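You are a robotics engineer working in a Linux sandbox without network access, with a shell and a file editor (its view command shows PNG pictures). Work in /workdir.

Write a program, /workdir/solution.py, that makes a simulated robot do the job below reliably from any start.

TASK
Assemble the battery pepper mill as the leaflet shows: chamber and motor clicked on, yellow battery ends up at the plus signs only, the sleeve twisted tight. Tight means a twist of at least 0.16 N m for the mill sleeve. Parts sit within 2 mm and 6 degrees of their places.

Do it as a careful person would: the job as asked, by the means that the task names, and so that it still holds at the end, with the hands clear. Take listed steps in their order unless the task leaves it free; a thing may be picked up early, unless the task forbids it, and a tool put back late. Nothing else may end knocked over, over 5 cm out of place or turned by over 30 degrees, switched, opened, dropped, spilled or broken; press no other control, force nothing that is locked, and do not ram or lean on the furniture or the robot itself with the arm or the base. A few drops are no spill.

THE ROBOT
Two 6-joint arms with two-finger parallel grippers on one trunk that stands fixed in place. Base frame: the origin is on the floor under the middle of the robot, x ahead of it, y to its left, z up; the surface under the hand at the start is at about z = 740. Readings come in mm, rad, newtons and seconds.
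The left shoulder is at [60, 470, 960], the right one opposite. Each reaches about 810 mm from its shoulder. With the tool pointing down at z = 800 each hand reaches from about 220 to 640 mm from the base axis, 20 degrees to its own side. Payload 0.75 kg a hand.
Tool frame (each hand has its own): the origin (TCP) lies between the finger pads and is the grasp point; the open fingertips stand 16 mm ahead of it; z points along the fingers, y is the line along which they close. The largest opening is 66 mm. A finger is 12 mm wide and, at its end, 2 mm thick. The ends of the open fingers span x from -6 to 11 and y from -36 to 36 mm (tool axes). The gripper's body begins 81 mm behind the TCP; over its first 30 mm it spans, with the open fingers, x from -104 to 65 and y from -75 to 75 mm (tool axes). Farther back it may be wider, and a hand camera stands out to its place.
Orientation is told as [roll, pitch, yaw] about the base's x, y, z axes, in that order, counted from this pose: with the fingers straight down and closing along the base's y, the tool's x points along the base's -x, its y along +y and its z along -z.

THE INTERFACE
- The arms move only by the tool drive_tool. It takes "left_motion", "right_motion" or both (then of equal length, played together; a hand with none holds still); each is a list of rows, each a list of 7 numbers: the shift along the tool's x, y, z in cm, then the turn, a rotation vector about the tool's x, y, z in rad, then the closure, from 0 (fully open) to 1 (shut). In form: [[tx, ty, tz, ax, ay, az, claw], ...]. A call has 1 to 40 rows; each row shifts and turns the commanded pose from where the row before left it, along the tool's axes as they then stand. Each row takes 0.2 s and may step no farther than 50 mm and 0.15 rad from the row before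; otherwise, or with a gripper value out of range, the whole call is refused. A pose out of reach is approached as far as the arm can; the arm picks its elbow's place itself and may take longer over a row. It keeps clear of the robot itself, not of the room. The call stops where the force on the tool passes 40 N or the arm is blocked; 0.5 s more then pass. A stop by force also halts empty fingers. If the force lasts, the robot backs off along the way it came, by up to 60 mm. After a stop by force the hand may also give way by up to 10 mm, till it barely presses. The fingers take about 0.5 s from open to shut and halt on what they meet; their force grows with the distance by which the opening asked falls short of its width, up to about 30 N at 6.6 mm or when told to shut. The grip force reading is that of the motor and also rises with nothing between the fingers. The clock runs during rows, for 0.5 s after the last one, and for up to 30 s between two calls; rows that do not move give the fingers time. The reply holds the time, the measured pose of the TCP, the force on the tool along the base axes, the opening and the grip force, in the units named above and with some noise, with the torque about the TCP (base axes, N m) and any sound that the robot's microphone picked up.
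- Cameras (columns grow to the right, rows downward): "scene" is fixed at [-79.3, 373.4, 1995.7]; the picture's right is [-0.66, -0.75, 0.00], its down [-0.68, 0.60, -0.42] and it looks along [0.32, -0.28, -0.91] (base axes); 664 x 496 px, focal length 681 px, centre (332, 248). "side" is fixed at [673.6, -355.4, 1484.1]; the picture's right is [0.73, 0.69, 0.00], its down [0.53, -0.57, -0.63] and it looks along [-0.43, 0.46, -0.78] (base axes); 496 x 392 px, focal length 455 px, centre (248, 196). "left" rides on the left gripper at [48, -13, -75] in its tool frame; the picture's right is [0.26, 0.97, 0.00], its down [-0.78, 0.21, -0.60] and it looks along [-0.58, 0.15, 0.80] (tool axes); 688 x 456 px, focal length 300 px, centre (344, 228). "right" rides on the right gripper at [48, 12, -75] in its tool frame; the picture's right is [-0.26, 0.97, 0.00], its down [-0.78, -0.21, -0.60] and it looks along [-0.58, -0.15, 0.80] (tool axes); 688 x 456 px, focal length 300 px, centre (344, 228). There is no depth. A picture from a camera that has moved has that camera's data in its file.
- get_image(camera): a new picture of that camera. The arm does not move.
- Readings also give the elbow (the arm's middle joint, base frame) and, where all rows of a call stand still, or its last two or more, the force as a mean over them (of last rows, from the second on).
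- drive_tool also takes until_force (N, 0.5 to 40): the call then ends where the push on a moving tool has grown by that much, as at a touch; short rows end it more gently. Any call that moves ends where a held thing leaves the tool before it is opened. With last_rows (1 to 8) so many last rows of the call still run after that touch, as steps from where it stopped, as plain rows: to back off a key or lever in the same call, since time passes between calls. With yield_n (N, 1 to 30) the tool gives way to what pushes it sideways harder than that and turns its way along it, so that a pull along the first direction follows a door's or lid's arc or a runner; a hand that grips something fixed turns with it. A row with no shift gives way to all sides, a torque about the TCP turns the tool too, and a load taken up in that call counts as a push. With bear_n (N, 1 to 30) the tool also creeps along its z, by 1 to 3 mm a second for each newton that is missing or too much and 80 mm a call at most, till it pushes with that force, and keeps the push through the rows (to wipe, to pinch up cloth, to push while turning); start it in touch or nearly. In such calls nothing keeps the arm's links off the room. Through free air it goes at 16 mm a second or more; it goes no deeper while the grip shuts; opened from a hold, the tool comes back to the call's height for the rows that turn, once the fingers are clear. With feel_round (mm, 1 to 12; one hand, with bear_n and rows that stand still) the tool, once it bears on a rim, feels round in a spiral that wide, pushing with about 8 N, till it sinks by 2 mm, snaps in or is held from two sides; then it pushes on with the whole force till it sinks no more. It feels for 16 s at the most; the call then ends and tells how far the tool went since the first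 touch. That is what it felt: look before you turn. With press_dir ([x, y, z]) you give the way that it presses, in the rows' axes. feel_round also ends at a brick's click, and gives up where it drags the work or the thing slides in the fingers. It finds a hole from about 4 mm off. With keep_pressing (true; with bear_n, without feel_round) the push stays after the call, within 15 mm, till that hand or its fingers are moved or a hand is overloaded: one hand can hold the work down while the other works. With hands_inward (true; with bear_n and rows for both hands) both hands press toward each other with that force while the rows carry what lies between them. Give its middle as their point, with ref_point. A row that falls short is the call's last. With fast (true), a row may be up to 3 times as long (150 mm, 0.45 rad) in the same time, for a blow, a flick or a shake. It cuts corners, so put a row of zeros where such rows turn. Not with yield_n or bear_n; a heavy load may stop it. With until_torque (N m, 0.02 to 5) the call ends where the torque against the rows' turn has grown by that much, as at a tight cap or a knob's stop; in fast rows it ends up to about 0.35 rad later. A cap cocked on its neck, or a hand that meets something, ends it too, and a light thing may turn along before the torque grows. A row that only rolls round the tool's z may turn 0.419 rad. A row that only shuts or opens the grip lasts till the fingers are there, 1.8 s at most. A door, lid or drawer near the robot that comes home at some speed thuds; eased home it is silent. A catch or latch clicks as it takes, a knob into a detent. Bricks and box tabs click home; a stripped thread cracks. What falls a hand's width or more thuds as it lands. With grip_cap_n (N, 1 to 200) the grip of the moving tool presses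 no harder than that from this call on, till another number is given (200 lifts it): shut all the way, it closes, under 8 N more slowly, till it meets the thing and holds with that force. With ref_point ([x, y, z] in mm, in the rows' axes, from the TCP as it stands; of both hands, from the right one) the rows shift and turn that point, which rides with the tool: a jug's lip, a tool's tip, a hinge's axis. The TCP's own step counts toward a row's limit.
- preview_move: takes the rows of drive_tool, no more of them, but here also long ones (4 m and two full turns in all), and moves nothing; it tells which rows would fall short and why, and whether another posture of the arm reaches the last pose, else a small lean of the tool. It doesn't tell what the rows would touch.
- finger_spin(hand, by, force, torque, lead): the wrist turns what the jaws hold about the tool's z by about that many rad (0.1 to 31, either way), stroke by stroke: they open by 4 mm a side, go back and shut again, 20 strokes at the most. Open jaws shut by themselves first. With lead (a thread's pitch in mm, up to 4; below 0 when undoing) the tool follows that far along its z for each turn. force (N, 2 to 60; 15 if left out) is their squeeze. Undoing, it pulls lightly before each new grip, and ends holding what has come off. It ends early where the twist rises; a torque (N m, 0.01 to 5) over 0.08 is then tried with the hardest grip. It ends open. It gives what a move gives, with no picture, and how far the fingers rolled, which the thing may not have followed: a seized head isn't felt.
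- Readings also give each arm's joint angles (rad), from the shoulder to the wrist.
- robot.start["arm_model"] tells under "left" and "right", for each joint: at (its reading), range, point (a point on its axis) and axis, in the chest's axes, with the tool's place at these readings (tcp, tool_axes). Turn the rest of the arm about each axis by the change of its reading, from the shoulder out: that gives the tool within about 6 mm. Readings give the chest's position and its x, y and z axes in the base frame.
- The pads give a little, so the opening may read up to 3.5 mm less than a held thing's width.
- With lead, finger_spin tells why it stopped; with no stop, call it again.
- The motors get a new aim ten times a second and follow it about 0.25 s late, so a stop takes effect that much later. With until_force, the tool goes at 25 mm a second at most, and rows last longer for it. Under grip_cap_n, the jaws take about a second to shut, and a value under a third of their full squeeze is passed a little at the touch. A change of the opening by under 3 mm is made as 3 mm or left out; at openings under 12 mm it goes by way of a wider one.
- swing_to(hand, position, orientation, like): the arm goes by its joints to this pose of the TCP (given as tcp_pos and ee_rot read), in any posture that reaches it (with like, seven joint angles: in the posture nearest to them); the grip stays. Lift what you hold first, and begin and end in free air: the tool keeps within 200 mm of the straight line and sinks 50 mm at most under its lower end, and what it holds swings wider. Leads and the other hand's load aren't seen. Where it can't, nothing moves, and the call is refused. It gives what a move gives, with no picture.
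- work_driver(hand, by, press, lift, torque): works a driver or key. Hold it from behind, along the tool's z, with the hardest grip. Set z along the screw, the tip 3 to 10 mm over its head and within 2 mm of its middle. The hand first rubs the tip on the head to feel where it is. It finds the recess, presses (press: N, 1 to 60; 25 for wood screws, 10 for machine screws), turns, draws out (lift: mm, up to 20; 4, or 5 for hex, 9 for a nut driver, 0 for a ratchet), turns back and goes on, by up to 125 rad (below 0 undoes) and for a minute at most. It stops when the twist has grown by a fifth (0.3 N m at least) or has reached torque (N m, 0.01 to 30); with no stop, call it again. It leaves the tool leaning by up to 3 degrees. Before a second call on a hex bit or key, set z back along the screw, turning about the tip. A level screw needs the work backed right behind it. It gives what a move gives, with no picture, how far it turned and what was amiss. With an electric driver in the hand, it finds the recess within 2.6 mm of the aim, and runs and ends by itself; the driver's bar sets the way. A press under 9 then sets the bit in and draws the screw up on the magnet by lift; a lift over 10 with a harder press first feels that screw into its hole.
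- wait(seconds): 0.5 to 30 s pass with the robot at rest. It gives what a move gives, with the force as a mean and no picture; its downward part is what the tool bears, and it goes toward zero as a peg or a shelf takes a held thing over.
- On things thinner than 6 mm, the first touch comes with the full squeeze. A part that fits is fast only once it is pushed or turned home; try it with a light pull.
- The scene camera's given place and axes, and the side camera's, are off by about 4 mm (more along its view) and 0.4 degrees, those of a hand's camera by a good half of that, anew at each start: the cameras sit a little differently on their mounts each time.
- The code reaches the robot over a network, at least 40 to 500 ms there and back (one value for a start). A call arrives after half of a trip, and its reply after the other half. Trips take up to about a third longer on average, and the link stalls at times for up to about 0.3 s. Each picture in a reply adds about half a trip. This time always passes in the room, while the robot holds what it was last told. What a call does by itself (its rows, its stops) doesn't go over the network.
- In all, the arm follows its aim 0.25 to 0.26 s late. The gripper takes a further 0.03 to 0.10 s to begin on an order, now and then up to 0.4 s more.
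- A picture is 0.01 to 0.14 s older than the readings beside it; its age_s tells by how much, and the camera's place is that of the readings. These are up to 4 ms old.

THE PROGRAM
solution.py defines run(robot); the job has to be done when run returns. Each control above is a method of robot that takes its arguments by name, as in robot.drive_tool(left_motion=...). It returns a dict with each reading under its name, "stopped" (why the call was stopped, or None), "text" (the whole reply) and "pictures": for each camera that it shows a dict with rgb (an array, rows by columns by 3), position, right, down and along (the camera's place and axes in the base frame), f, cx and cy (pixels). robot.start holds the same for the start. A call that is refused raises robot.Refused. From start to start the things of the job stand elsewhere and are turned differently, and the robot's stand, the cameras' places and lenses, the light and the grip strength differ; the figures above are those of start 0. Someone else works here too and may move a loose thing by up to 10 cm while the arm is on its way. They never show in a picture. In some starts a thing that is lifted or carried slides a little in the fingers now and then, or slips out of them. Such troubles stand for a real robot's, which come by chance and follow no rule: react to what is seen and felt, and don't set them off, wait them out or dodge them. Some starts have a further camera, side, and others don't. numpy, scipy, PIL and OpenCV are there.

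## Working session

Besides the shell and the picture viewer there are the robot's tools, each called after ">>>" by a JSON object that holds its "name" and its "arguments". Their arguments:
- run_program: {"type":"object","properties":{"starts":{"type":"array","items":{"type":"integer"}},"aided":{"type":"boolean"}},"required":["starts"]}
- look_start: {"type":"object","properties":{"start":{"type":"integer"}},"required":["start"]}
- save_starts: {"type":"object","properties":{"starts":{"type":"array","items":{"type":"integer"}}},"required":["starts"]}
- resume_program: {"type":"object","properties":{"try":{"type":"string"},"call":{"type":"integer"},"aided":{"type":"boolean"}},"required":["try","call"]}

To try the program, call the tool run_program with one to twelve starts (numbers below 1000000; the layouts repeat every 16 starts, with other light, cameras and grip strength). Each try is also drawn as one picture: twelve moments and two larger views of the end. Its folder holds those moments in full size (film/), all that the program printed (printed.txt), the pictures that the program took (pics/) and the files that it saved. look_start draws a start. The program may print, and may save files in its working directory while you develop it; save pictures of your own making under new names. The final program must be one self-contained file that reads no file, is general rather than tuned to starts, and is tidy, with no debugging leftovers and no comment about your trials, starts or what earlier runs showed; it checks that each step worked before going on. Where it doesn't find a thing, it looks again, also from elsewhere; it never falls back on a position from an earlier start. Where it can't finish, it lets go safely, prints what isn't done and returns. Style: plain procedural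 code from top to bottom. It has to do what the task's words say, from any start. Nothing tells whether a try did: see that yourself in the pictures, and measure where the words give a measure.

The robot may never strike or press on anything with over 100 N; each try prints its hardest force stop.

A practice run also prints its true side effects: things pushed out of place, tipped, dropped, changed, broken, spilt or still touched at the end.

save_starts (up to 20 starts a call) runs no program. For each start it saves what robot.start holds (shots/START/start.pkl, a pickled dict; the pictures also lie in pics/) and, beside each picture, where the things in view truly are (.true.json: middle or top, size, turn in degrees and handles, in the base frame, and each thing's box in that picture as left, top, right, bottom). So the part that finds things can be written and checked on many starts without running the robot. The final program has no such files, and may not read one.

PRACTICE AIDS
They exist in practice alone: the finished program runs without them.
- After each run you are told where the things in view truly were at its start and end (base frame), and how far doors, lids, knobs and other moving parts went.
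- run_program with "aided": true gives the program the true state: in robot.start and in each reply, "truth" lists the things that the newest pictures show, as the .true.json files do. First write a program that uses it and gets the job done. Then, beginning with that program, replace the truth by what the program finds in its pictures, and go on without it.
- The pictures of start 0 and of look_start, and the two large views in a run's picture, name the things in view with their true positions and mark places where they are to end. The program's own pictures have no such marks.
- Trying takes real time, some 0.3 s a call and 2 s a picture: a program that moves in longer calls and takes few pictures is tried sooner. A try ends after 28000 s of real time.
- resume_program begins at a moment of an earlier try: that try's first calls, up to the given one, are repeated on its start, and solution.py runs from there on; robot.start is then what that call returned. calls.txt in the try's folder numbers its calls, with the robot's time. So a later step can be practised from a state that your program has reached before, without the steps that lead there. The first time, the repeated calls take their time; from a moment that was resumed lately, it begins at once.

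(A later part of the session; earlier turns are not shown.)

>>> {"name": "run_program", "arguments": {"starts": [145,147,153,154,156,159,160,162]}}

```text
start 145: the program ran to its end; ended at 2312 s after 1362 calls; force stops 0; side effects: none; picture: runs/035_start145/film.png
truly, at the start (base frame, mm): mill foot middle [472.0, 134.0, 760.0], turned -114.0 degrees; burr ring middle [582.0, 99.0, 748.0], turned 125.0 degrees; burr shaft middle [590.0, 236.0, 769.0], turned 79.0 degrees; battery middle [406.0, 25.0, 757.0], turned -95.0 degrees; battery middle [402.0, -21.0, 757.0], turned -95.0 degrees; battery middle [398.0, -67.0, 757.0], turned -95.0 degrees; battery middle [393.0, -113.0, 757.0], turned -95.0 degrees; pepper chamber middle [525.0, 427.0, 772.0], turned 1.0 degrees; motor unit middle [507.0, 246.0, 764.0], turned -103.0 degrees; mill sleeve middle [491.0, -4.0, 776.0], turned -36.0 degrees; battery parts board middle [450.0, -48.0, 749.0], turned -95.0 degrees; grinder parts board middle [475.0, 385.0, 745.0], turned -94.0 degrees; mint chocolate middle [320.0, -305.0, 748.0], turned -93.0 degrees; milk chocolate middle [395.0, -305.0, 748.0], turned -87.0 degrees; marshmallow pack middle [480.0, -303.0, 752.0], turned -94.0 degrees
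truly, at the end (base frame, mm): mill foot middle [304.0, 120.0, 760.0], turned -90.0 degrees; burr ring middle [304.0, 120.0, 773.0], turned -30.0 degrees; burr shaft middle [304.0, 120.0, 794.0], turned 134.0 degrees; battery middle [310.0, 109.0, 906.0], turned -147.0 degrees; battery middle [298.0, 130.0, 906.0], turned 114.0 degrees; battery middle [293.0, 114.0, 906.0], turned -54.0 degrees; battery middle [316.0, 126.0, 906.0], turned -46.0 degrees; pepper chamber middle [304.0, 120.0, 797.0], turned -76.0 degrees; motor unit middle [304.0, 120.0, 865.0], turned -18.0 degrees; mill sleeve middle [304.0, 120.0, 896.0], turned 67.0 degrees; mint chocolate middle [320.0, -305.0, 748.0], turned -93.0 degrees; milk chocolate middle [395.0, -305.0, 748.0], turned -87.0 degrees; brown pizza box left front ear middle [358.0, -402.0, 741.0], turned to -0.0 degrees (shut 90.0, open 0.0); marshmallow pack middle [480.0, -303.0, 752.0], turned -94.0 degrees; brown pizza box inner wall middle [306.0, -505.0, 741.0], turned to 0.0 degrees (shut 90.0, open 0.0); brown pizza box wall top middle [333.0, -505.0, 741.0], turned to -0.0 degrees (shut 90.0, open 0.0)
truly, parts that move: brown pizza box left front ear turns from 90 (shut) to 0 (open) degrees: -0 at the start, -0 to -0 on the way, -0 at the end; brown pizza box inner wall turns from 90 (shut) to 0 (open) degrees: 0 at the start, 0 to 0 on the way, 0 at the end; brown pizza box wall top turns from 90 (shut) to 0 (open) degrees: -0 at the start, -0 to -0 on the way, -0 at the end; brown pizza box front wall turns from 90 (shut) to 0 (open) degrees: -0 at the start, -0 to -0 on the way, -0 at the end; brown pizza box left side turns from 90 (shut) to 0 (open) degrees: 0 at the start, 0 to 0 on the way, 0 at the end
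[]

start 147: the program ran to its end; ended at 1742 s after 1091 calls; force stops 0; side effects: none; picture: runs/035_start147/film.png
truly, at the start (base frame, mm): mill foot middle [474.0, 198.0, 760.0], turned -92.0 degrees; burr ring middle [584.0, 92.0, 748.0], turned 116.0 degrees; burr shaft middle [315.0, 268.0, 769.0], turned -178.0 degrees; battery middle [405.0, 13.0, 757.0], turned -90.0 degrees; battery middle [405.0, -33.0, 757.0], turned -90.0 degrees; battery middle [405.0, -79.0, 757.0], turned -90.0 degrees; battery middle [405.0, -125.0, 757.0], turned -90.0 degrees; pepper chamber middle [514.0, 304.0, 772.0], turned 67.0 degrees; motor unit middle [602.0, 432.0, 764.0], turned -92.0 degrees; mill sleeve middle [567.0, -41.0, 773.0], turned -83.0 degrees; battery parts board middle [455.0, -55.0, 749.0], turned -90.0 degrees; grinder parts board middle [476.0, 398.0, 745.0], turned -93.0 degrees; mint chocolate middle [320.0, -305.0, 748.0], turned -93.0 degrees; milk chocolate middle [395.0, -305.0, 748.0], turned -87.0 degrees; marshmallow pack middle [480.0, -303.0, 752.0], turned -94.0 degrees; cracker pack middle [580.0, -287.0, 751.0], turned -88.0 degrees
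truly, at the end (base frame, mm): mill foot middle [300.0, 106.0, 760.0], turned -106.0 degrees; burr ring middle [300.0, 106.0, 773.0], turned -54.0 degrees; burr shaft middle [300.0, 106.0, 794.0], turned 149.0 degrees; battery middle [287.0, 107.0, 906.0], turned -63.0 degrees; battery middle [312.0, 101.0, 906.0], turned 145.0 degrees; battery middle [303.0, 117.0, 906.0], turned 1.0 degrees; battery middle [296.0, 94.0, 906.0], turned -2.0 degrees; pepper chamber middle [300.0, 106.0, 797.0], turned 4.0 degrees; motor unit middle [300.0, 106.0, 865.0], turned 31.0 degrees; mill sleeve middle [300.0, 106.0, 896.0], turned 61.0 degrees; mint chocolate middle [320.0, -305.0, 748.0], turned -93.0 degrees; brown pizza box left front ear middle [358.0, -402.0, 741.0], turned to -0.0 degrees (shut 90.0, open 0.0); milk chocolate middle [395.0, -305.0, 748.0], turned -87.0 degrees; brown pizza box inner wall middle [306.0, -505.0, 741.0], turned to 0.0 degrees (shut 90.0, open 0.0); brown pizza box wall top middle [333.0, -505.0, 741.0], turned to -0.0 degrees (shut 90.0, open 0.0); brown pizza box front wall middle [360.0, -505.0, 741.0], turned to -0.0 degrees (shut 90.0, open 0.0)
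truly, parts that move: brown pizza box left front ear turns from 90 (shut) to 0 (open) degrees: -0 at the start, -0 to -0 on the way, -0 at the end; brown pizza box front wall turns from 90 (shut) to 0 (open) degrees: -0 at the start, -0 to -0 on the way, -0 at the end; brown pizza box left side turns from 90 (shut) to 0 (open) degrees: 0 at the start, 0 to 0 on the way, 0 at the end; brown pizza box inner wall turns from 90 (shut) to 0 (open) degrees: 0 at the start, 0 to 0 on the way, 0 at the end; brown pizza box left back ear turns from 90 (shut) to 0 (open) degrees: 0 at the start, 0 to 0 on the way, 0 at the end; brown pizza box wall top turns from 90 (shut) to 0 (open) degrees: -0 at the start, -0 to -0 on the way, -0 at the end; brown pizza box left lid wing turns from 90 (shut) to 0 (open) degrees: 0 at the start, 0 to 0 on the way, 0 at the end
[]

start 153: the program ran to its end; ended at 1885 s after 1329 calls; force stops 0; side effects: none; picture: runs/035_start153/film.png
truly, at the start (base frame, mm): mill foot middle [503.0, 20.0, 760.0], turned -128.0 degrees; burr ring middle [331.0, 75.0, 748.0], turned -90.0 degrees; burr shaft middle [400.0, -18.0, 769.0], turned -47.0 degrees; battery middle [405.0, -137.0, 757.0], turned -90.0 degrees; battery middle [405.0, -183.0, 757.0], turned -90.0 degrees; battery middle [405.0, -229.0, 757.0], turned -90.0 degrees; battery middle [405.0, -275.0, 757.0], turned -90.0 degrees; pepper chamber middle [495.0, 152.0, 772.0], turned -2.0 degrees; motor unit middle [324.0, 216.0, 770.0], turned -166.0 degrees; mill sleeve middle [583.0, -188.0, 766.0], turned -4.0 degrees; grinder parts board middle [466.0, 223.0, 745.0], turned -106.0 degrees; battery parts board middle [455.0, -205.0, 749.0],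 turned -90.0 degrees
truly, at the end (base frame, mm): mill foot middle [405.0, 90.0, 760.0], turned 139.0 degrees; burr ring middle [406.0, 91.0, 773.0], turned -140.0 degrees; burr shaft middle [405.0, 91.0, 794.0], turned -50.0 degrees; battery middle [415.0, 83.0, 906.0], turned 94.0 degrees; battery middle [395.0, 97.0, 906.0], turned 42.0 degrees; battery middle [413.0, 100.0, 906.0], turned -106.0 degrees; battery middle [398.0, 79.0, 906.0], turned -61.0 degrees; pepper chamber middle [405.0, 90.0, 797.0], turned -18.0 degrees; motor unit middle [405.0, 90.0, 865.0], turned 10.0 degrees; mill sleeve middle [405.0, 90.0, 896.0], turned -133.0 degrees; mint chocolate middle [320.0, -455.0, 748.0], turned -93.0 degrees; milk chocolate middle [395.0, -455.0, 748.0], turned -87.0 degrees; grinder parts board middle [466.0, 223.0, 745.0], turned -106.0 degrees; marshmallow pack middle [480.0, -453.0, 752.0], turned -94.0 degrees; battery parts board middle [454.0, -209.0, 749.0], turned -89.0 degrees; brown pizza box left front ear middle [358.0, -552.0, 741.0], turned to -0.0 degrees (shut 90.0, open 0.0)
truly, parts that move: brown pizza box left front ear turns from 90 (shut) to 0 (open) degrees: -0 at the start, -0 to -0 on the way, -0 at the end; brown pizza box left side turns from 90 (shut) to 0 (open) degrees: 0 at the start, 0 to 0 on the way, 0 at the end; brown pizza box left back ear turns from 90 (shut) to 0 (open) degrees: 0 at the start, 0 to 0 on the way, 0 at the end; brown pizza box inner wall turns from 90 (shut) to 0 (open) degrees: 0 at the start, 0 to 0 on the way, 0 at the end
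[]

start 154: the program ran to its end; ended at 2310 s after 1750 calls; force stops 0; side effects: none; picture: runs/035_start154/film.png
truly, at the start (base frame, mm): mill foot middle [380.0, 166.0, 760.0], turned -89.0 degrees; burr ring middle [292.0, 149.0, 748.0], turned 61.0 degrees; burr shaft middle [294.0, 228.0, 769.0], turned -64.0 degrees; battery middle [350.0, 34.0, 757.0], turned -119.0 degrees; battery middle [328.0, -6.0, 757.0], turned -119.0 degrees; battery middle [306.0, -47.0, 757.0], turned -119.0 degrees; battery middle [284.0, -87.0, 757.0], turned -119.0 degrees; pepper chamber middle [317.0, 308.0, 772.0], turned -118.0 degrees; motor unit middle [366.0, 433.0, 772.0], turned -40.0 degrees; mill sleeve middle [395.0, -55.0, 776.0], turned -165.0 degrees; battery parts board middle [361.0, -50.0, 749.0], turned -119.0 degrees; grinder parts board middle [339.0, 364.0, 745.0], turned -92.0 degrees; marshmallow pack middle [380.0, -303.0, 752.0], turned -94.0 degrees; milk chocolate middle [295.0, -305.0, 748.0], turned -87.0 degrees; cracker pack middle [480.0, -287.0, 751.0], turned -88.0 degrees; mint chocolate middle [220.0, -305.0, 748.0], turned -93.0 degrees
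truly, at the end (base frame, mm): mill foot middle [410.0, 151.0, 766.0], turned -34.0 degrees; burr ring middle [426.0, 175.0, 758.0], turned 144.0 degrees; burr shaft middle [431.0, 183.0, 763.0], turned 119.0 degrees; battery middle [507.0, 271.0, 766.0], turned 142.0 degrees; battery middle [487.0, 288.0, 762.0], turned 157.0 degrees; battery middle [496.0, 280.0, 777.0], turned 150.0 degrees; battery middle [496.0, 277.0, 752.0], turned 146.0 degrees; pepper chamber middle [430.0, 181.0, 766.0], turned -34.0 degrees; motor unit middle [469.0, 237.0, 765.0], turned 146.0 degrees; mill sleeve middle [488.0, 266.0, 765.0], turned -34.0 degrees; milk chocolate middle [295.0, -305.0, 748.0], turned -87.0 degrees; grinder parts board middle [339.0, 364.0, 745.0], turned -92.0 degrees; marshmallow pack middle [380.0, -303.0, 752.0], turned -94.0 degrees; mint chocolate middle [220.0, -305.0, 748.0], turned -93.0 degrees; brown pizza box left front ear middle [258.0, -402.0, 741.0], turned to -0.0 degrees (shut 90.0, open 0.0); brown pizza box left side middle [368.0, -402.0, 741.0], turned to 0.0 degrees (shut 90.0, open 0.0)
truly, parts that move: brown pizza box left front ear turns from 90 (shut) to 0 (open) degrees: -0 at the start, -0 to -0 on the way, -0 at the end; brown pizza box left side turns from 90 (shut) to 0 (open) degrees: 0 at the start, 0 to 0 on the way, 0 at the end; brown pizza box left back ear turns from 90 (shut) to 0 (open) degrees: 0 at the start, 0 to 0 on the way, 0 at the end; brown pizza box left lid wing turns from 90 (shut) to 0 (open) degrees: 0 at the start, 0 to 0 on the way, 0 at the end; brown pizza box front wall turns from 90 (shut) to 0 (open) degrees: -0 at the start, -0 to -0 on the way, -0 at the end; brown pizza box wall top turns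 from 90 (shut) to 0 (open) degrees: -0 at the start, -0 to -0 on the way, -0 at the end; brown pizza box inner wall turns from 90 (shut) to 0 (open) degrees: 0 at the start, 0 to 0 on the way, 0 at the end; brown pizza box back wall turns from 90 (shut) to 0 (open) degrees: -0 at the start, -0 to -0 on the way, -0 at the end
['put on the sleeve', 'twist the sleeve tight']

start 156: the program ran to its end; ended at 1540 s after 1112 calls; force stops 0; side effects: none; picture: runs/035_start156/film.png
truly, at the start (base frame, mm): mill foot middle [407.0, 29.0, 760.0], turned -87.0 degrees; burr ring middle [383.0, 400.0, 748.0], turned -139.0 degrees; burr shaft middle [271.0, 333.0, 747.0], turned 76.0 degrees; battery middle [355.0, -87.0, 757.0], turned -90.0 degrees; battery middle [355.0, -133.0, 757.0], turned -90.0 degrees; battery middle [355.0, -179.0, 757.0], turned -90.0 degrees; battery middle [355.0, -225.0, 757.0], turned -90.0 degrees; pepper chamber middle [406.0, 186.0, 772.0], turned 92.0 degrees; motor unit middle [481.0, 8.0, 764.0], turned 151.0 degrees; mill sleeve middle [513.0, -111.0, 776.0], turned 142.0 degrees; grinder parts board middle [405.0, 240.0, 745.0], turned -93.0 degrees; battery parts board middle [405.0, -155.0, 749.0], turned -90.0 degrees; leaflet middle [679.0, 29.0, 873.0], turned -87.0 degrees; mint chocolate middle [270.0, -405.0, 748.0], turned -93.0 degrees; milk chocolate middle [345.0, -405.0, 748.0], turned -87.0 degrees
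truly, at the end (base frame, mm): mill foot middle [316.0, 63.0, 760.0], turned 179.0 degrees; burr shaft middle [316.0, 63.0, 794.0], turned -128.0 degrees; battery middle [303.0, 64.0, 906.0], turned -23.0 degrees; battery middle [314.0, 50.0, 906.0], turned 117.0 degrees; battery middle [316.0, 76.0, 906.0], turned 120.0 degrees; battery middle [329.0, 63.0, 906.0], turned -41.0 degrees; pepper chamber middle [316.0, 63.0, 797.0], turned 58.0 degrees; motor unit middle [316.0, 63.0, 865.0], turned -48.0 degrees; mill sleeve middle [316.0, 63.0, 896.0], turned 67.0 degrees; mint chocolate middle [270.0, -405.0, 748.0], turned -93.0 degrees; milk chocolate middle [345.0, -405.0, 748.0], turned -87.0 degrees; marshmallow pack middle [430.0, -402.0, 752.0], turned -94.0 degrees; grinder parts board middle [405.0, 239.0, 745.0], turned -93.0 degrees; brown pizza box left front ear middle [309.0, -502.0, 741.0], turned to -0.0 degrees (shut 90.0, open 0.0); brown pizza box left side middle [418.0, -502.0, 741.0], turned to 0.0 degrees (shut 90.0, open 0.0); battery parts board middle [404.0, -159.0, 749.0], turned -89.0 degrees
truly, parts that move: brown pizza box left front ear turns from 90 (shut) to 0 (open) degrees: -0 at the start, -0 to -0 on the way, -0 at the end; brown pizza box left side turns from 90 (shut) to 0 (open) degrees: 0 at the start, 0 to 0 on the way, 0 at the end
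[]

start 159: the program ran to its end; ended at 1823 s after 1230 calls; force stops 1, the hardest at 40 N; side effects: none; picture: runs/035_start159/film.png
truly, at the start (base frame, mm): mill foot middle [491.0, 138.0, 760.0], turned -91.0 degrees; burr ring middle [350.0, 362.0, 753.0], turned -105.0 degrees; burr shaft middle [323.0, 93.0, 769.0], turned -147.0 degrees; battery middle [428.0, 47.0, 757.0], turned -94.0 degrees; battery middle [425.0, 1.0, 757.0], turned -94.0 degrees; battery middle [422.0, -45.0, 757.0], turned -94.0 degrees; battery middle [419.0, -90.0, 757.0], turned -94.0 degrees; pepper chamber middle [540.0, 271.0, 772.0], turned 24.0 degrees; motor unit middle [332.0, 237.0, 764.0], turned -115.0 degrees; mill sleeve middle [523.0, -27.0, 823.0], turned -94.0 degrees; battery parts board middle [474.0, -24.0, 749.0], turned -94.0 degrees; grinder parts board middle [461.0, 347.0, 745.0], turned -107.0 degrees; mint chocolate middle [320.0, -305.0, 748.0], turned -93.0 degrees; milk chocolate middle [395.0, -305.0, 748.0], turned -87.0 degrees; marshmallow pack middle [480.0, -303.0, 752.0], turned -94.0 degrees; cracker pack middle [580.0, -287.0, 751.0], turned -88.0 degrees
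truly, at the end (base frame, mm): mill foot middle [291.0, 150.0, 760.0], turned 87.0 degrees; burr ring middle [291.0, 150.0, 773.0], turned -160.0 degrees; burr shaft middle [291.0, 150.0, 794.0], turned -145.0 degrees; battery middle [299.0, 140.0, 906.0], turned -179.0 degrees; battery middle [425.0, -3.0, 757.0], turned -93.0 degrees; battery middle [282.0, 141.0, 906.0], turned 12.0 degrees; battery middle [300.0, 158.0, 906.0], turned 22.0 degrees; pepper chamber middle [291.0, 150.0, 797.0], turned -3.0 degrees; motor unit middle [291.0, 150.0, 865.0], turned -3.0 degrees; mill sleeve middle [523.0, -30.0, 823.0], turned -93.0 degrees; mint chocolate middle [320.0, -305.0, 748.0], turned -93.0 degrees; brown pizza box left front ear middle [358.0, -402.0, 741.0], turned to -0.0 degrees (shut 90.0, open 0.0); milk chocolate middle [395.0, -305.0, 748.0], turned -87.0 degrees; brown pizza box inner wall middle [306.0, -505.0, 741.0], turned to 0.0 degrees (shut 90.0, open 0.0); brown pizza box wall top middle [333.0, -505.0, 741.0], turned to -0.0 degrees (shut 90.0, open 0.0); brown pizza box front wall middle [360.0, -505.0, 741.0], turned to -0.0 degrees (shut 90.0, open 0.0)
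truly, parts that move: brown pizza box left front ear turns from 90 (shut) to 0 (open) degrees: -0 at the start, -0 to -0 on the way, -0 at the end; brown pizza box inner wall turns from 90 (shut) to 0 (open) degrees: 0 at the start, 0 to 0 on the way, 0 at the end; brown pizza box wall top turns from 90 (shut) to 0 (open) degrees: -0 at the start, -0 to -0 on the way, -0 at the end; brown pizza box left side turns from 90 (shut) to 0 (open) degrees: 0 at the start, 0 to 0 on the way, 0 at the end; brown pizza box front wall turns from 90 (shut) to 0 (open) degrees: -0 at the start, -0 to -0 on the way, -0 at the end; brown pizza box left back ear turns from 90 (shut) to 0 (open) degrees: 0 at the start, 0 to 0 on the way, 0 at the end
['put on the battery', 'put on the battery', 'put on the sleeve', 'twist the sleeve tight']

start 160: the program ran to its end; ended at 891 s after 547 calls; force stops 0; side effects: mill cell2 is still touched; picture: runs/035_start160/film.png
truly, at the start (base frame, mm): mill foot middle [371.0, 133.0, 760.0], turned -82.0 degrees; burr ring middle [425.0, 332.0, 758.0], turned 138.0 degrees; burr shaft middle [440.0, 98.0, 769.0], turned -61.0 degrees; battery middle [305.0, -5.0, 757.0], turned -95.0 degrees; battery middle [301.0, -51.0, 757.0], turned -95.0 degrees; battery middle [296.0, -97.0, 757.0], turned -95.0 degrees; battery middle [292.0, -143.0, 757.0], turned -95.0 degrees; pepper chamber middle [394.0, 264.0, 772.0], turned -75.0 degrees; motor unit middle [269.0, 162.0, 764.0], turned 60.0 degrees; mill sleeve middle [430.0, -88.0, 776.0], turned -155.0 degrees; battery parts board middle [348.0, -78.0, 749.0], turned -95.0 degrees; grinder parts board middle [343.0, 349.0, 745.0], turned -109.0 degrees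; leaflet middle [635.0, 142.0, 873.0], turned -87.0 degrees; milk chocolate middle [295.0, -355.0, 748.0], turned -87.0 degrees; mint chocolate middle [220.0, -355.0, 748.0], turned -93.0 degrees; marshmallow pack middle [380.0, -352.0, 752.0], turned -94.0 degrees
truly, at the end (base frame, mm): mill foot middle [368.0, 99.0, 760.0], turned -82.0 degrees; burr ring middle [368.0, 99.0, 773.0], turned 90.0 degrees; burr shaft middle [368.0, 99.0, 794.0], turned -70.0 degrees; battery middle [304.0, -7.0, 757.0], turned -95.0 degrees; battery middle [300.0, -53.0, 757.0], turned -95.0 degrees; battery middle [300.0, -341.0, 1010.0], turned -90.0 degrees; battery middle [292.0, -145.0, 757.0], turned -95.0 degrees; pepper chamber middle [368.0, 99.0, 797.0], turned -75.0 degrees; motor unit middle [368.0, 99.0, 865.0], turned 115.0 degrees; mill sleeve middle [439.0, -108.0, 775.0], turned -64.0 degrees; milk chocolate middle [295.0, -355.0, 748.0], turned -87.0 degrees; marshmallow pack middle [380.0, -352.0, 752.0], turned -94.0 degrees; grinder parts board middle [343.0, 349.0, 745.0], turned -109.0 degrees; mint chocolate middle [220.0, -355.0, 748.0], turned -93.0 degrees; brown pizza box left front ear middle [259.0, -452.0, 741.0], turned to -0.0 degrees (shut 90.0, open 0.0); brown pizza box left side middle [368.0, -452.0, 741.0], turned to 0.0 degrees (shut 90.0, open 0.0)
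truly, parts that move: brown pizza box left front ear turns from 90 (shut) to 0 (open) degrees: -0 at the start, -0 to -0 on the way, -0 at the end; brown pizza box left side turns from 90 (shut) to 0 (open) degrees: 0 at the start, 0 to 0 on the way, 0 at the end; brown pizza box left back ear turns from 90 (shut) to 0 (open) degrees: 0 at the start, 0 to 0 on the way, 0 at the end; brown pizza box left lid wing turns from 90 (shut) to 0 (open) degrees: 0 at the start, 0 to 0 on the way, 0 at the end
['put on the battery', 'put on the battery', 'put on the battery', 'put on the battery', 'put on the sleeve', 'twist the sleeve tight']

start 162: the program ran to its end; ended at 1889 s after 1213 calls; force stops 0; side effects: mill cell2 is still touched; picture: runs/035_start162/film.png
truly, at the start (base frame, mm): mill foot middle [396.0, 43.0, 760.0], turned -82.0 degrees; burr ring middle [448.0, 393.0, 748.0], turned -153.0 degrees; burr shaft middle [358.0, 170.0, 779.0], turned -133.0 degrees; battery middle [358.0, -65.0, 757.0], turned -97.0 degrees; battery middle [353.0, -110.0, 757.0], turned -97.0 degrees; battery middle [347.0, -156.0, 757.0], turned -97.0 degrees; battery middle [341.0, -201.0, 757.0], turned -97.0 degrees; pepper chamber middle [462.0, 206.0, 772.0], turned -66.0 degrees; motor unit middle [349.0, 230.0, 774.0], turned 132.0 degrees; mill sleeve middle [469.0, -198.0, 776.0], turned 78.0 degrees; battery parts board middle [399.0, -139.0, 749.0], turned -97.0 degrees; grinder parts board middle [390.0, 254.0, 745.0], turned -88.0 degrees; milk chocolate middle [345.0, -405.0, 748.0], turned -87.0 degrees; marshmallow pack middle [430.0, -402.0, 752.0], turned -94.0 degrees; mint chocolate middle [270.0, -405.0, 748.0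], turned -93.0 degrees; leaflet middle [669.0, 91.0, 873.0], turned -91.0 degrees
truly, at the end (base frame, mm): mill foot middle [305.0, 49.0, 760.0], turned -52.0 degrees; burr ring middle [304.0, 50.0, 773.0], turned 159.0 degrees; burr shaft middle [304.0, 50.0, 794.0], turned -154.0 degrees; battery middle [305.0, 38.0, 906.0], turned 45.0 degrees; battery middle [317.0, 50.0, 906.0], turned -168.0 degrees; battery middle [302.0, -341.0, 1009.0], turned -90.0 degrees; battery middle [304.0, 61.0, 906.0], turned 48.0 degrees; pepper chamber middle [305.0, 49.0, 797.0], turned -96.0 degrees; motor unit middle [305.0, 49.0, 865.0], turned -134.0 degrees; mill sleeve middle [470.0, -194.0, 775.0], turned 77.0 degrees; mint chocolate middle [270.0, -405.0, 748.0], turned -93.0 degrees; milk chocolate middle [345.0, -405.0, 748.0], turned -87.0 degrees; grinder parts board middle [390.0, 254.0, 745.0], turned -88.0 degrees; marshmallow pack middle [430.0, -402.0, 752.0], turned -94.0 degrees; brown pizza box left front ear middle [309.0, -502.0, 741.0], turned to -0.0 degrees (shut 90.0, open 0.0); brown pizza box left side middle [418.0, -502.0, 741.0], turned to 0.0 degrees (shut 90.0, open 0.0)
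truly, parts that move: brown pizza box left front ear turns from 90 (shut) to 0 (open) degrees: -0 at the start, -0 to -0 on the way, -0 at the end; brown pizza box left side turns from 90 (shut) to 0 (open) degrees: 0 at the start, 0 to 0 on the way, 0 at the end; brown pizza box left back ear turns from 90 (shut) to 0 (open) degrees: 0 at the start, 0 to 0 on the way, 0 at the end
['put on the battery', 'put on the sleeve', 'twist the sleeve tight']
```

```bash
cd /workdir && sort -k2 -n /tmp/mem.log | tail -2; for s in 145 147 153 154 156 159 160 162; do echo "== $s"; grep -E "^[0-9]+ s:|Error|Not done|DEV twist|DEV detour|assembled" runs/035_start$s/log.txt | cut -c1-220; done
```

```text
05:06:40 2676 1308 29
05:06:00 2714 1270 29
== 145
DEV detour 0.35711318276364146 right [260. -60. 766.] sleeve
1611 s: the pictures do not show the mill and its next part as they should be
1661 s: the pictures do not show the mill and its next part as they should be
1688 s: the mill is not where it was taken to be
DEV twist 0.0 [0.   0.17 0.22 0.22 0.2  0.2  0.21 0.15 0.09 0.15 0.16 0.14 0.09 0.17 0.16 0.14 0.18 0.16 0.12 0.12] [-1.5  3.2 17.9] 
The mill is assembled and twisted tight.
== 147
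254 s: the burr ring is not where it was taken to be
DEV detour 0.13137238121387182 left [440. 210. 747.] battery
DEV detour 0.01836738707919026 right [260. -60. 766.] sleeve
DEV twist 0.01 [ 0.    0.11  0.26  0.23 -0.    0.25  0.46  0.6 ] [ 1.1  0.1 15.2] 
The mill is assembled and twisted tight.
== 153
410 s: the chamber is not where it was taken to be
1279 s: the battery is not where it was taken to be
DEV detour 0.18379686033962797 right [260.   0. 766.] sleeve
DEV twist 0.01 [ 0.    0.04 -0.06  0.01  0.12  0.05  0.08  0.13  0.15  0.21  0.31  0.31  0.42  0.32  0.31  0.31  0.21  0.29  0.19  0.27] [-0.2  2.  12.6] heard: pop
The mill is assembled and twisted tight.
== 154
1204 s: the sleeve is not where it was taken to be
1309 s: the mill is not to be seen standing on the table
1417 s: the mill is not to be seen standing on the table
1530 s: the mill is not to be seen standing on the table
1640 s: the mill is not to be seen standing on the table
1748 s: the mill is not to be seen standing on the table
1853 s: the mill is not to be seen standing on the table
1958 s: the mill is not to be seen standing on the table
2076 s: the mill is not to be seen standing on the table
2190 s: the mill is not to be seen standing on the table
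2294 s: the mill is not to be seen standing on the table
Not done: put on the sleeve, twist the sleeve tight
== 156
DEV detour 0.18779581441109405 left [350. 300. 758.] burr shaft
DEV detour 0.20356941887964275 left [260. 225. 748.] burr shaft
DEV twist 0.0 [0.   0.09 0.13 0.18 0.22 0.05 0.15 0.28 0.3  0.35 0.32 0.3  0.18 0.06 0.12 0.1  0.15 0.3  0.25 0.2 ] [ 4.1 -4.7 19.6] 
The mill is assembled and twisted tight.
== 159
238 s: the burr ring is not seen where it lay a moment ago
255 s: the burr ring is not where it was taken to be
1135 s: the battery has slid in the fingers
1152 s: the battery has slid in the fingers
1208 s: the battery stops 35 mm over its place
1218 s: the left hand was stopped: stopped in row 13 (left hand): the force on the tool passed its limit at 40 N (the readings are from after the stop); the commanded pose is now the measured one
1225 s: the left hand finds no way to lay the battery down
1239 s: the battery has slid in the fingers
1284 s: the pictures do not show the mill and its next part as they should be
1304 s: the battery has slid in the fingers
1331 s: the battery is not where it was taken to be
1557 s: the battery is not where it was taken to be
1678 s: not to be seen: battery
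1803 s: not to be seen: battery
Not done: put on the battery, put on the battery, put on the sleeve, twist the sleeve tight
== 160
765 s: the battery has slid in the fingers
DEV detour 0.0 None None battery
770 s: there is no way to take the battery to its place
DEV detour 0.0 None None battery
783 s: there is no way to take the battery to its place
796 s: there is no room to lay the battery down
DEV detour 0.0 None None battery
801 s: there is no way to take the battery to its place
DEV detour 0.0 None None battery
813 s: there is no way to take the battery to its place
DEV detour 0.0 None None battery
826 s: there is no way to take the battery to its place
840 s: there is no room to lay the battery down
DEV detour 0.0 None None battery
844 s: there is no way to take the battery to its place
DEV detour 0.0 None None battery
856 s: there is no way to take the battery to its place
DEV detour 0.0 None None battery
869 s: there is no way to take the battery to its place
883 s: there is no room to lay the battery down
Not done: put on the battery, put on the battery, put on the battery, put on the battery, put on the sleeve, twist the sleeve tight
== 162
604 s: the motor is not where it was taken to be
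1391 s: the battery stops 36 mm over its place
1461 s: the battery stops 36 mm over its place
1528 s: the battery stops 35 mm over its place
1535 s: there is no room to lay the battery down
1585 s: the battery stops 35 mm over its place
1635 s: the battery stops 36 mm over its place
1692 s: the battery stops 35 mm over its place
1699 s: there is no room to lay the battery down
1764 s: the battery stops 35 mm over its place
1819 s: the battery stops 36 mm over its place
1871 s: the battery stops 36 mm over its place
1878 s: there is no room to lay the battery down
Not done: put on the battery, put on the sleeve, twist the sleeve tight
```

```bash
cd /workdir && X='^DEV (fit|centre|press|arrived|labels)|CHECK' W=260 dev/lg.sh runs/035_start154 'plan sleeve' 24; cat dev/lg.sh; grep -n CHECK runs/035_start154/log.txt | tail -22 | head -12
```

```text
#!/bin/bash
# lg.sh RUN [from-regex] [lines] : compact log
f=$(ls -d runs/$1*)/log.txt
sed -E 's/np\.(float|int)(32|64)//g; s/\(\(([0-9.]+)\)/(\1/g' $f | grep -vE "${X:-^DEV (fit|glide|centre|press)}" | awk -v p="${2:-.}" '$0~p{s=1} s' | head -${3:-60} | cut -c1-${W:-200}
1270:CHECKPOINT 11 call 475 t 595.6
1289:CHECKPOINT 12 call 483 t 608.4
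1512:CHECKPOINT 13 call 559 t 725.6
1537:CHECKPOINT 14 call 567 t 734.6
1757:CHECKPOINT 15 call 635 t 830.6
1782:CHECKPOINT 16 call 645 t 849.1
2002:CHECKPOINT 17 call 711 t 944.5
2027:CHECKPOINT 18 call 719 t 957.1
2247:CHECKPOINT 19 call 792 t 1061.7
2272:CHECKPOINT 20 call 802 t 1076.4
2494:CHECKPOINT 21 call 893 t 1195.2
2526:CHECKPOINT 22 call 902 t 1210.2ls: cannot access 'runs/runs/035_start154*': No such file or directory
sed: can't read /log.txt: No such file or directory
```

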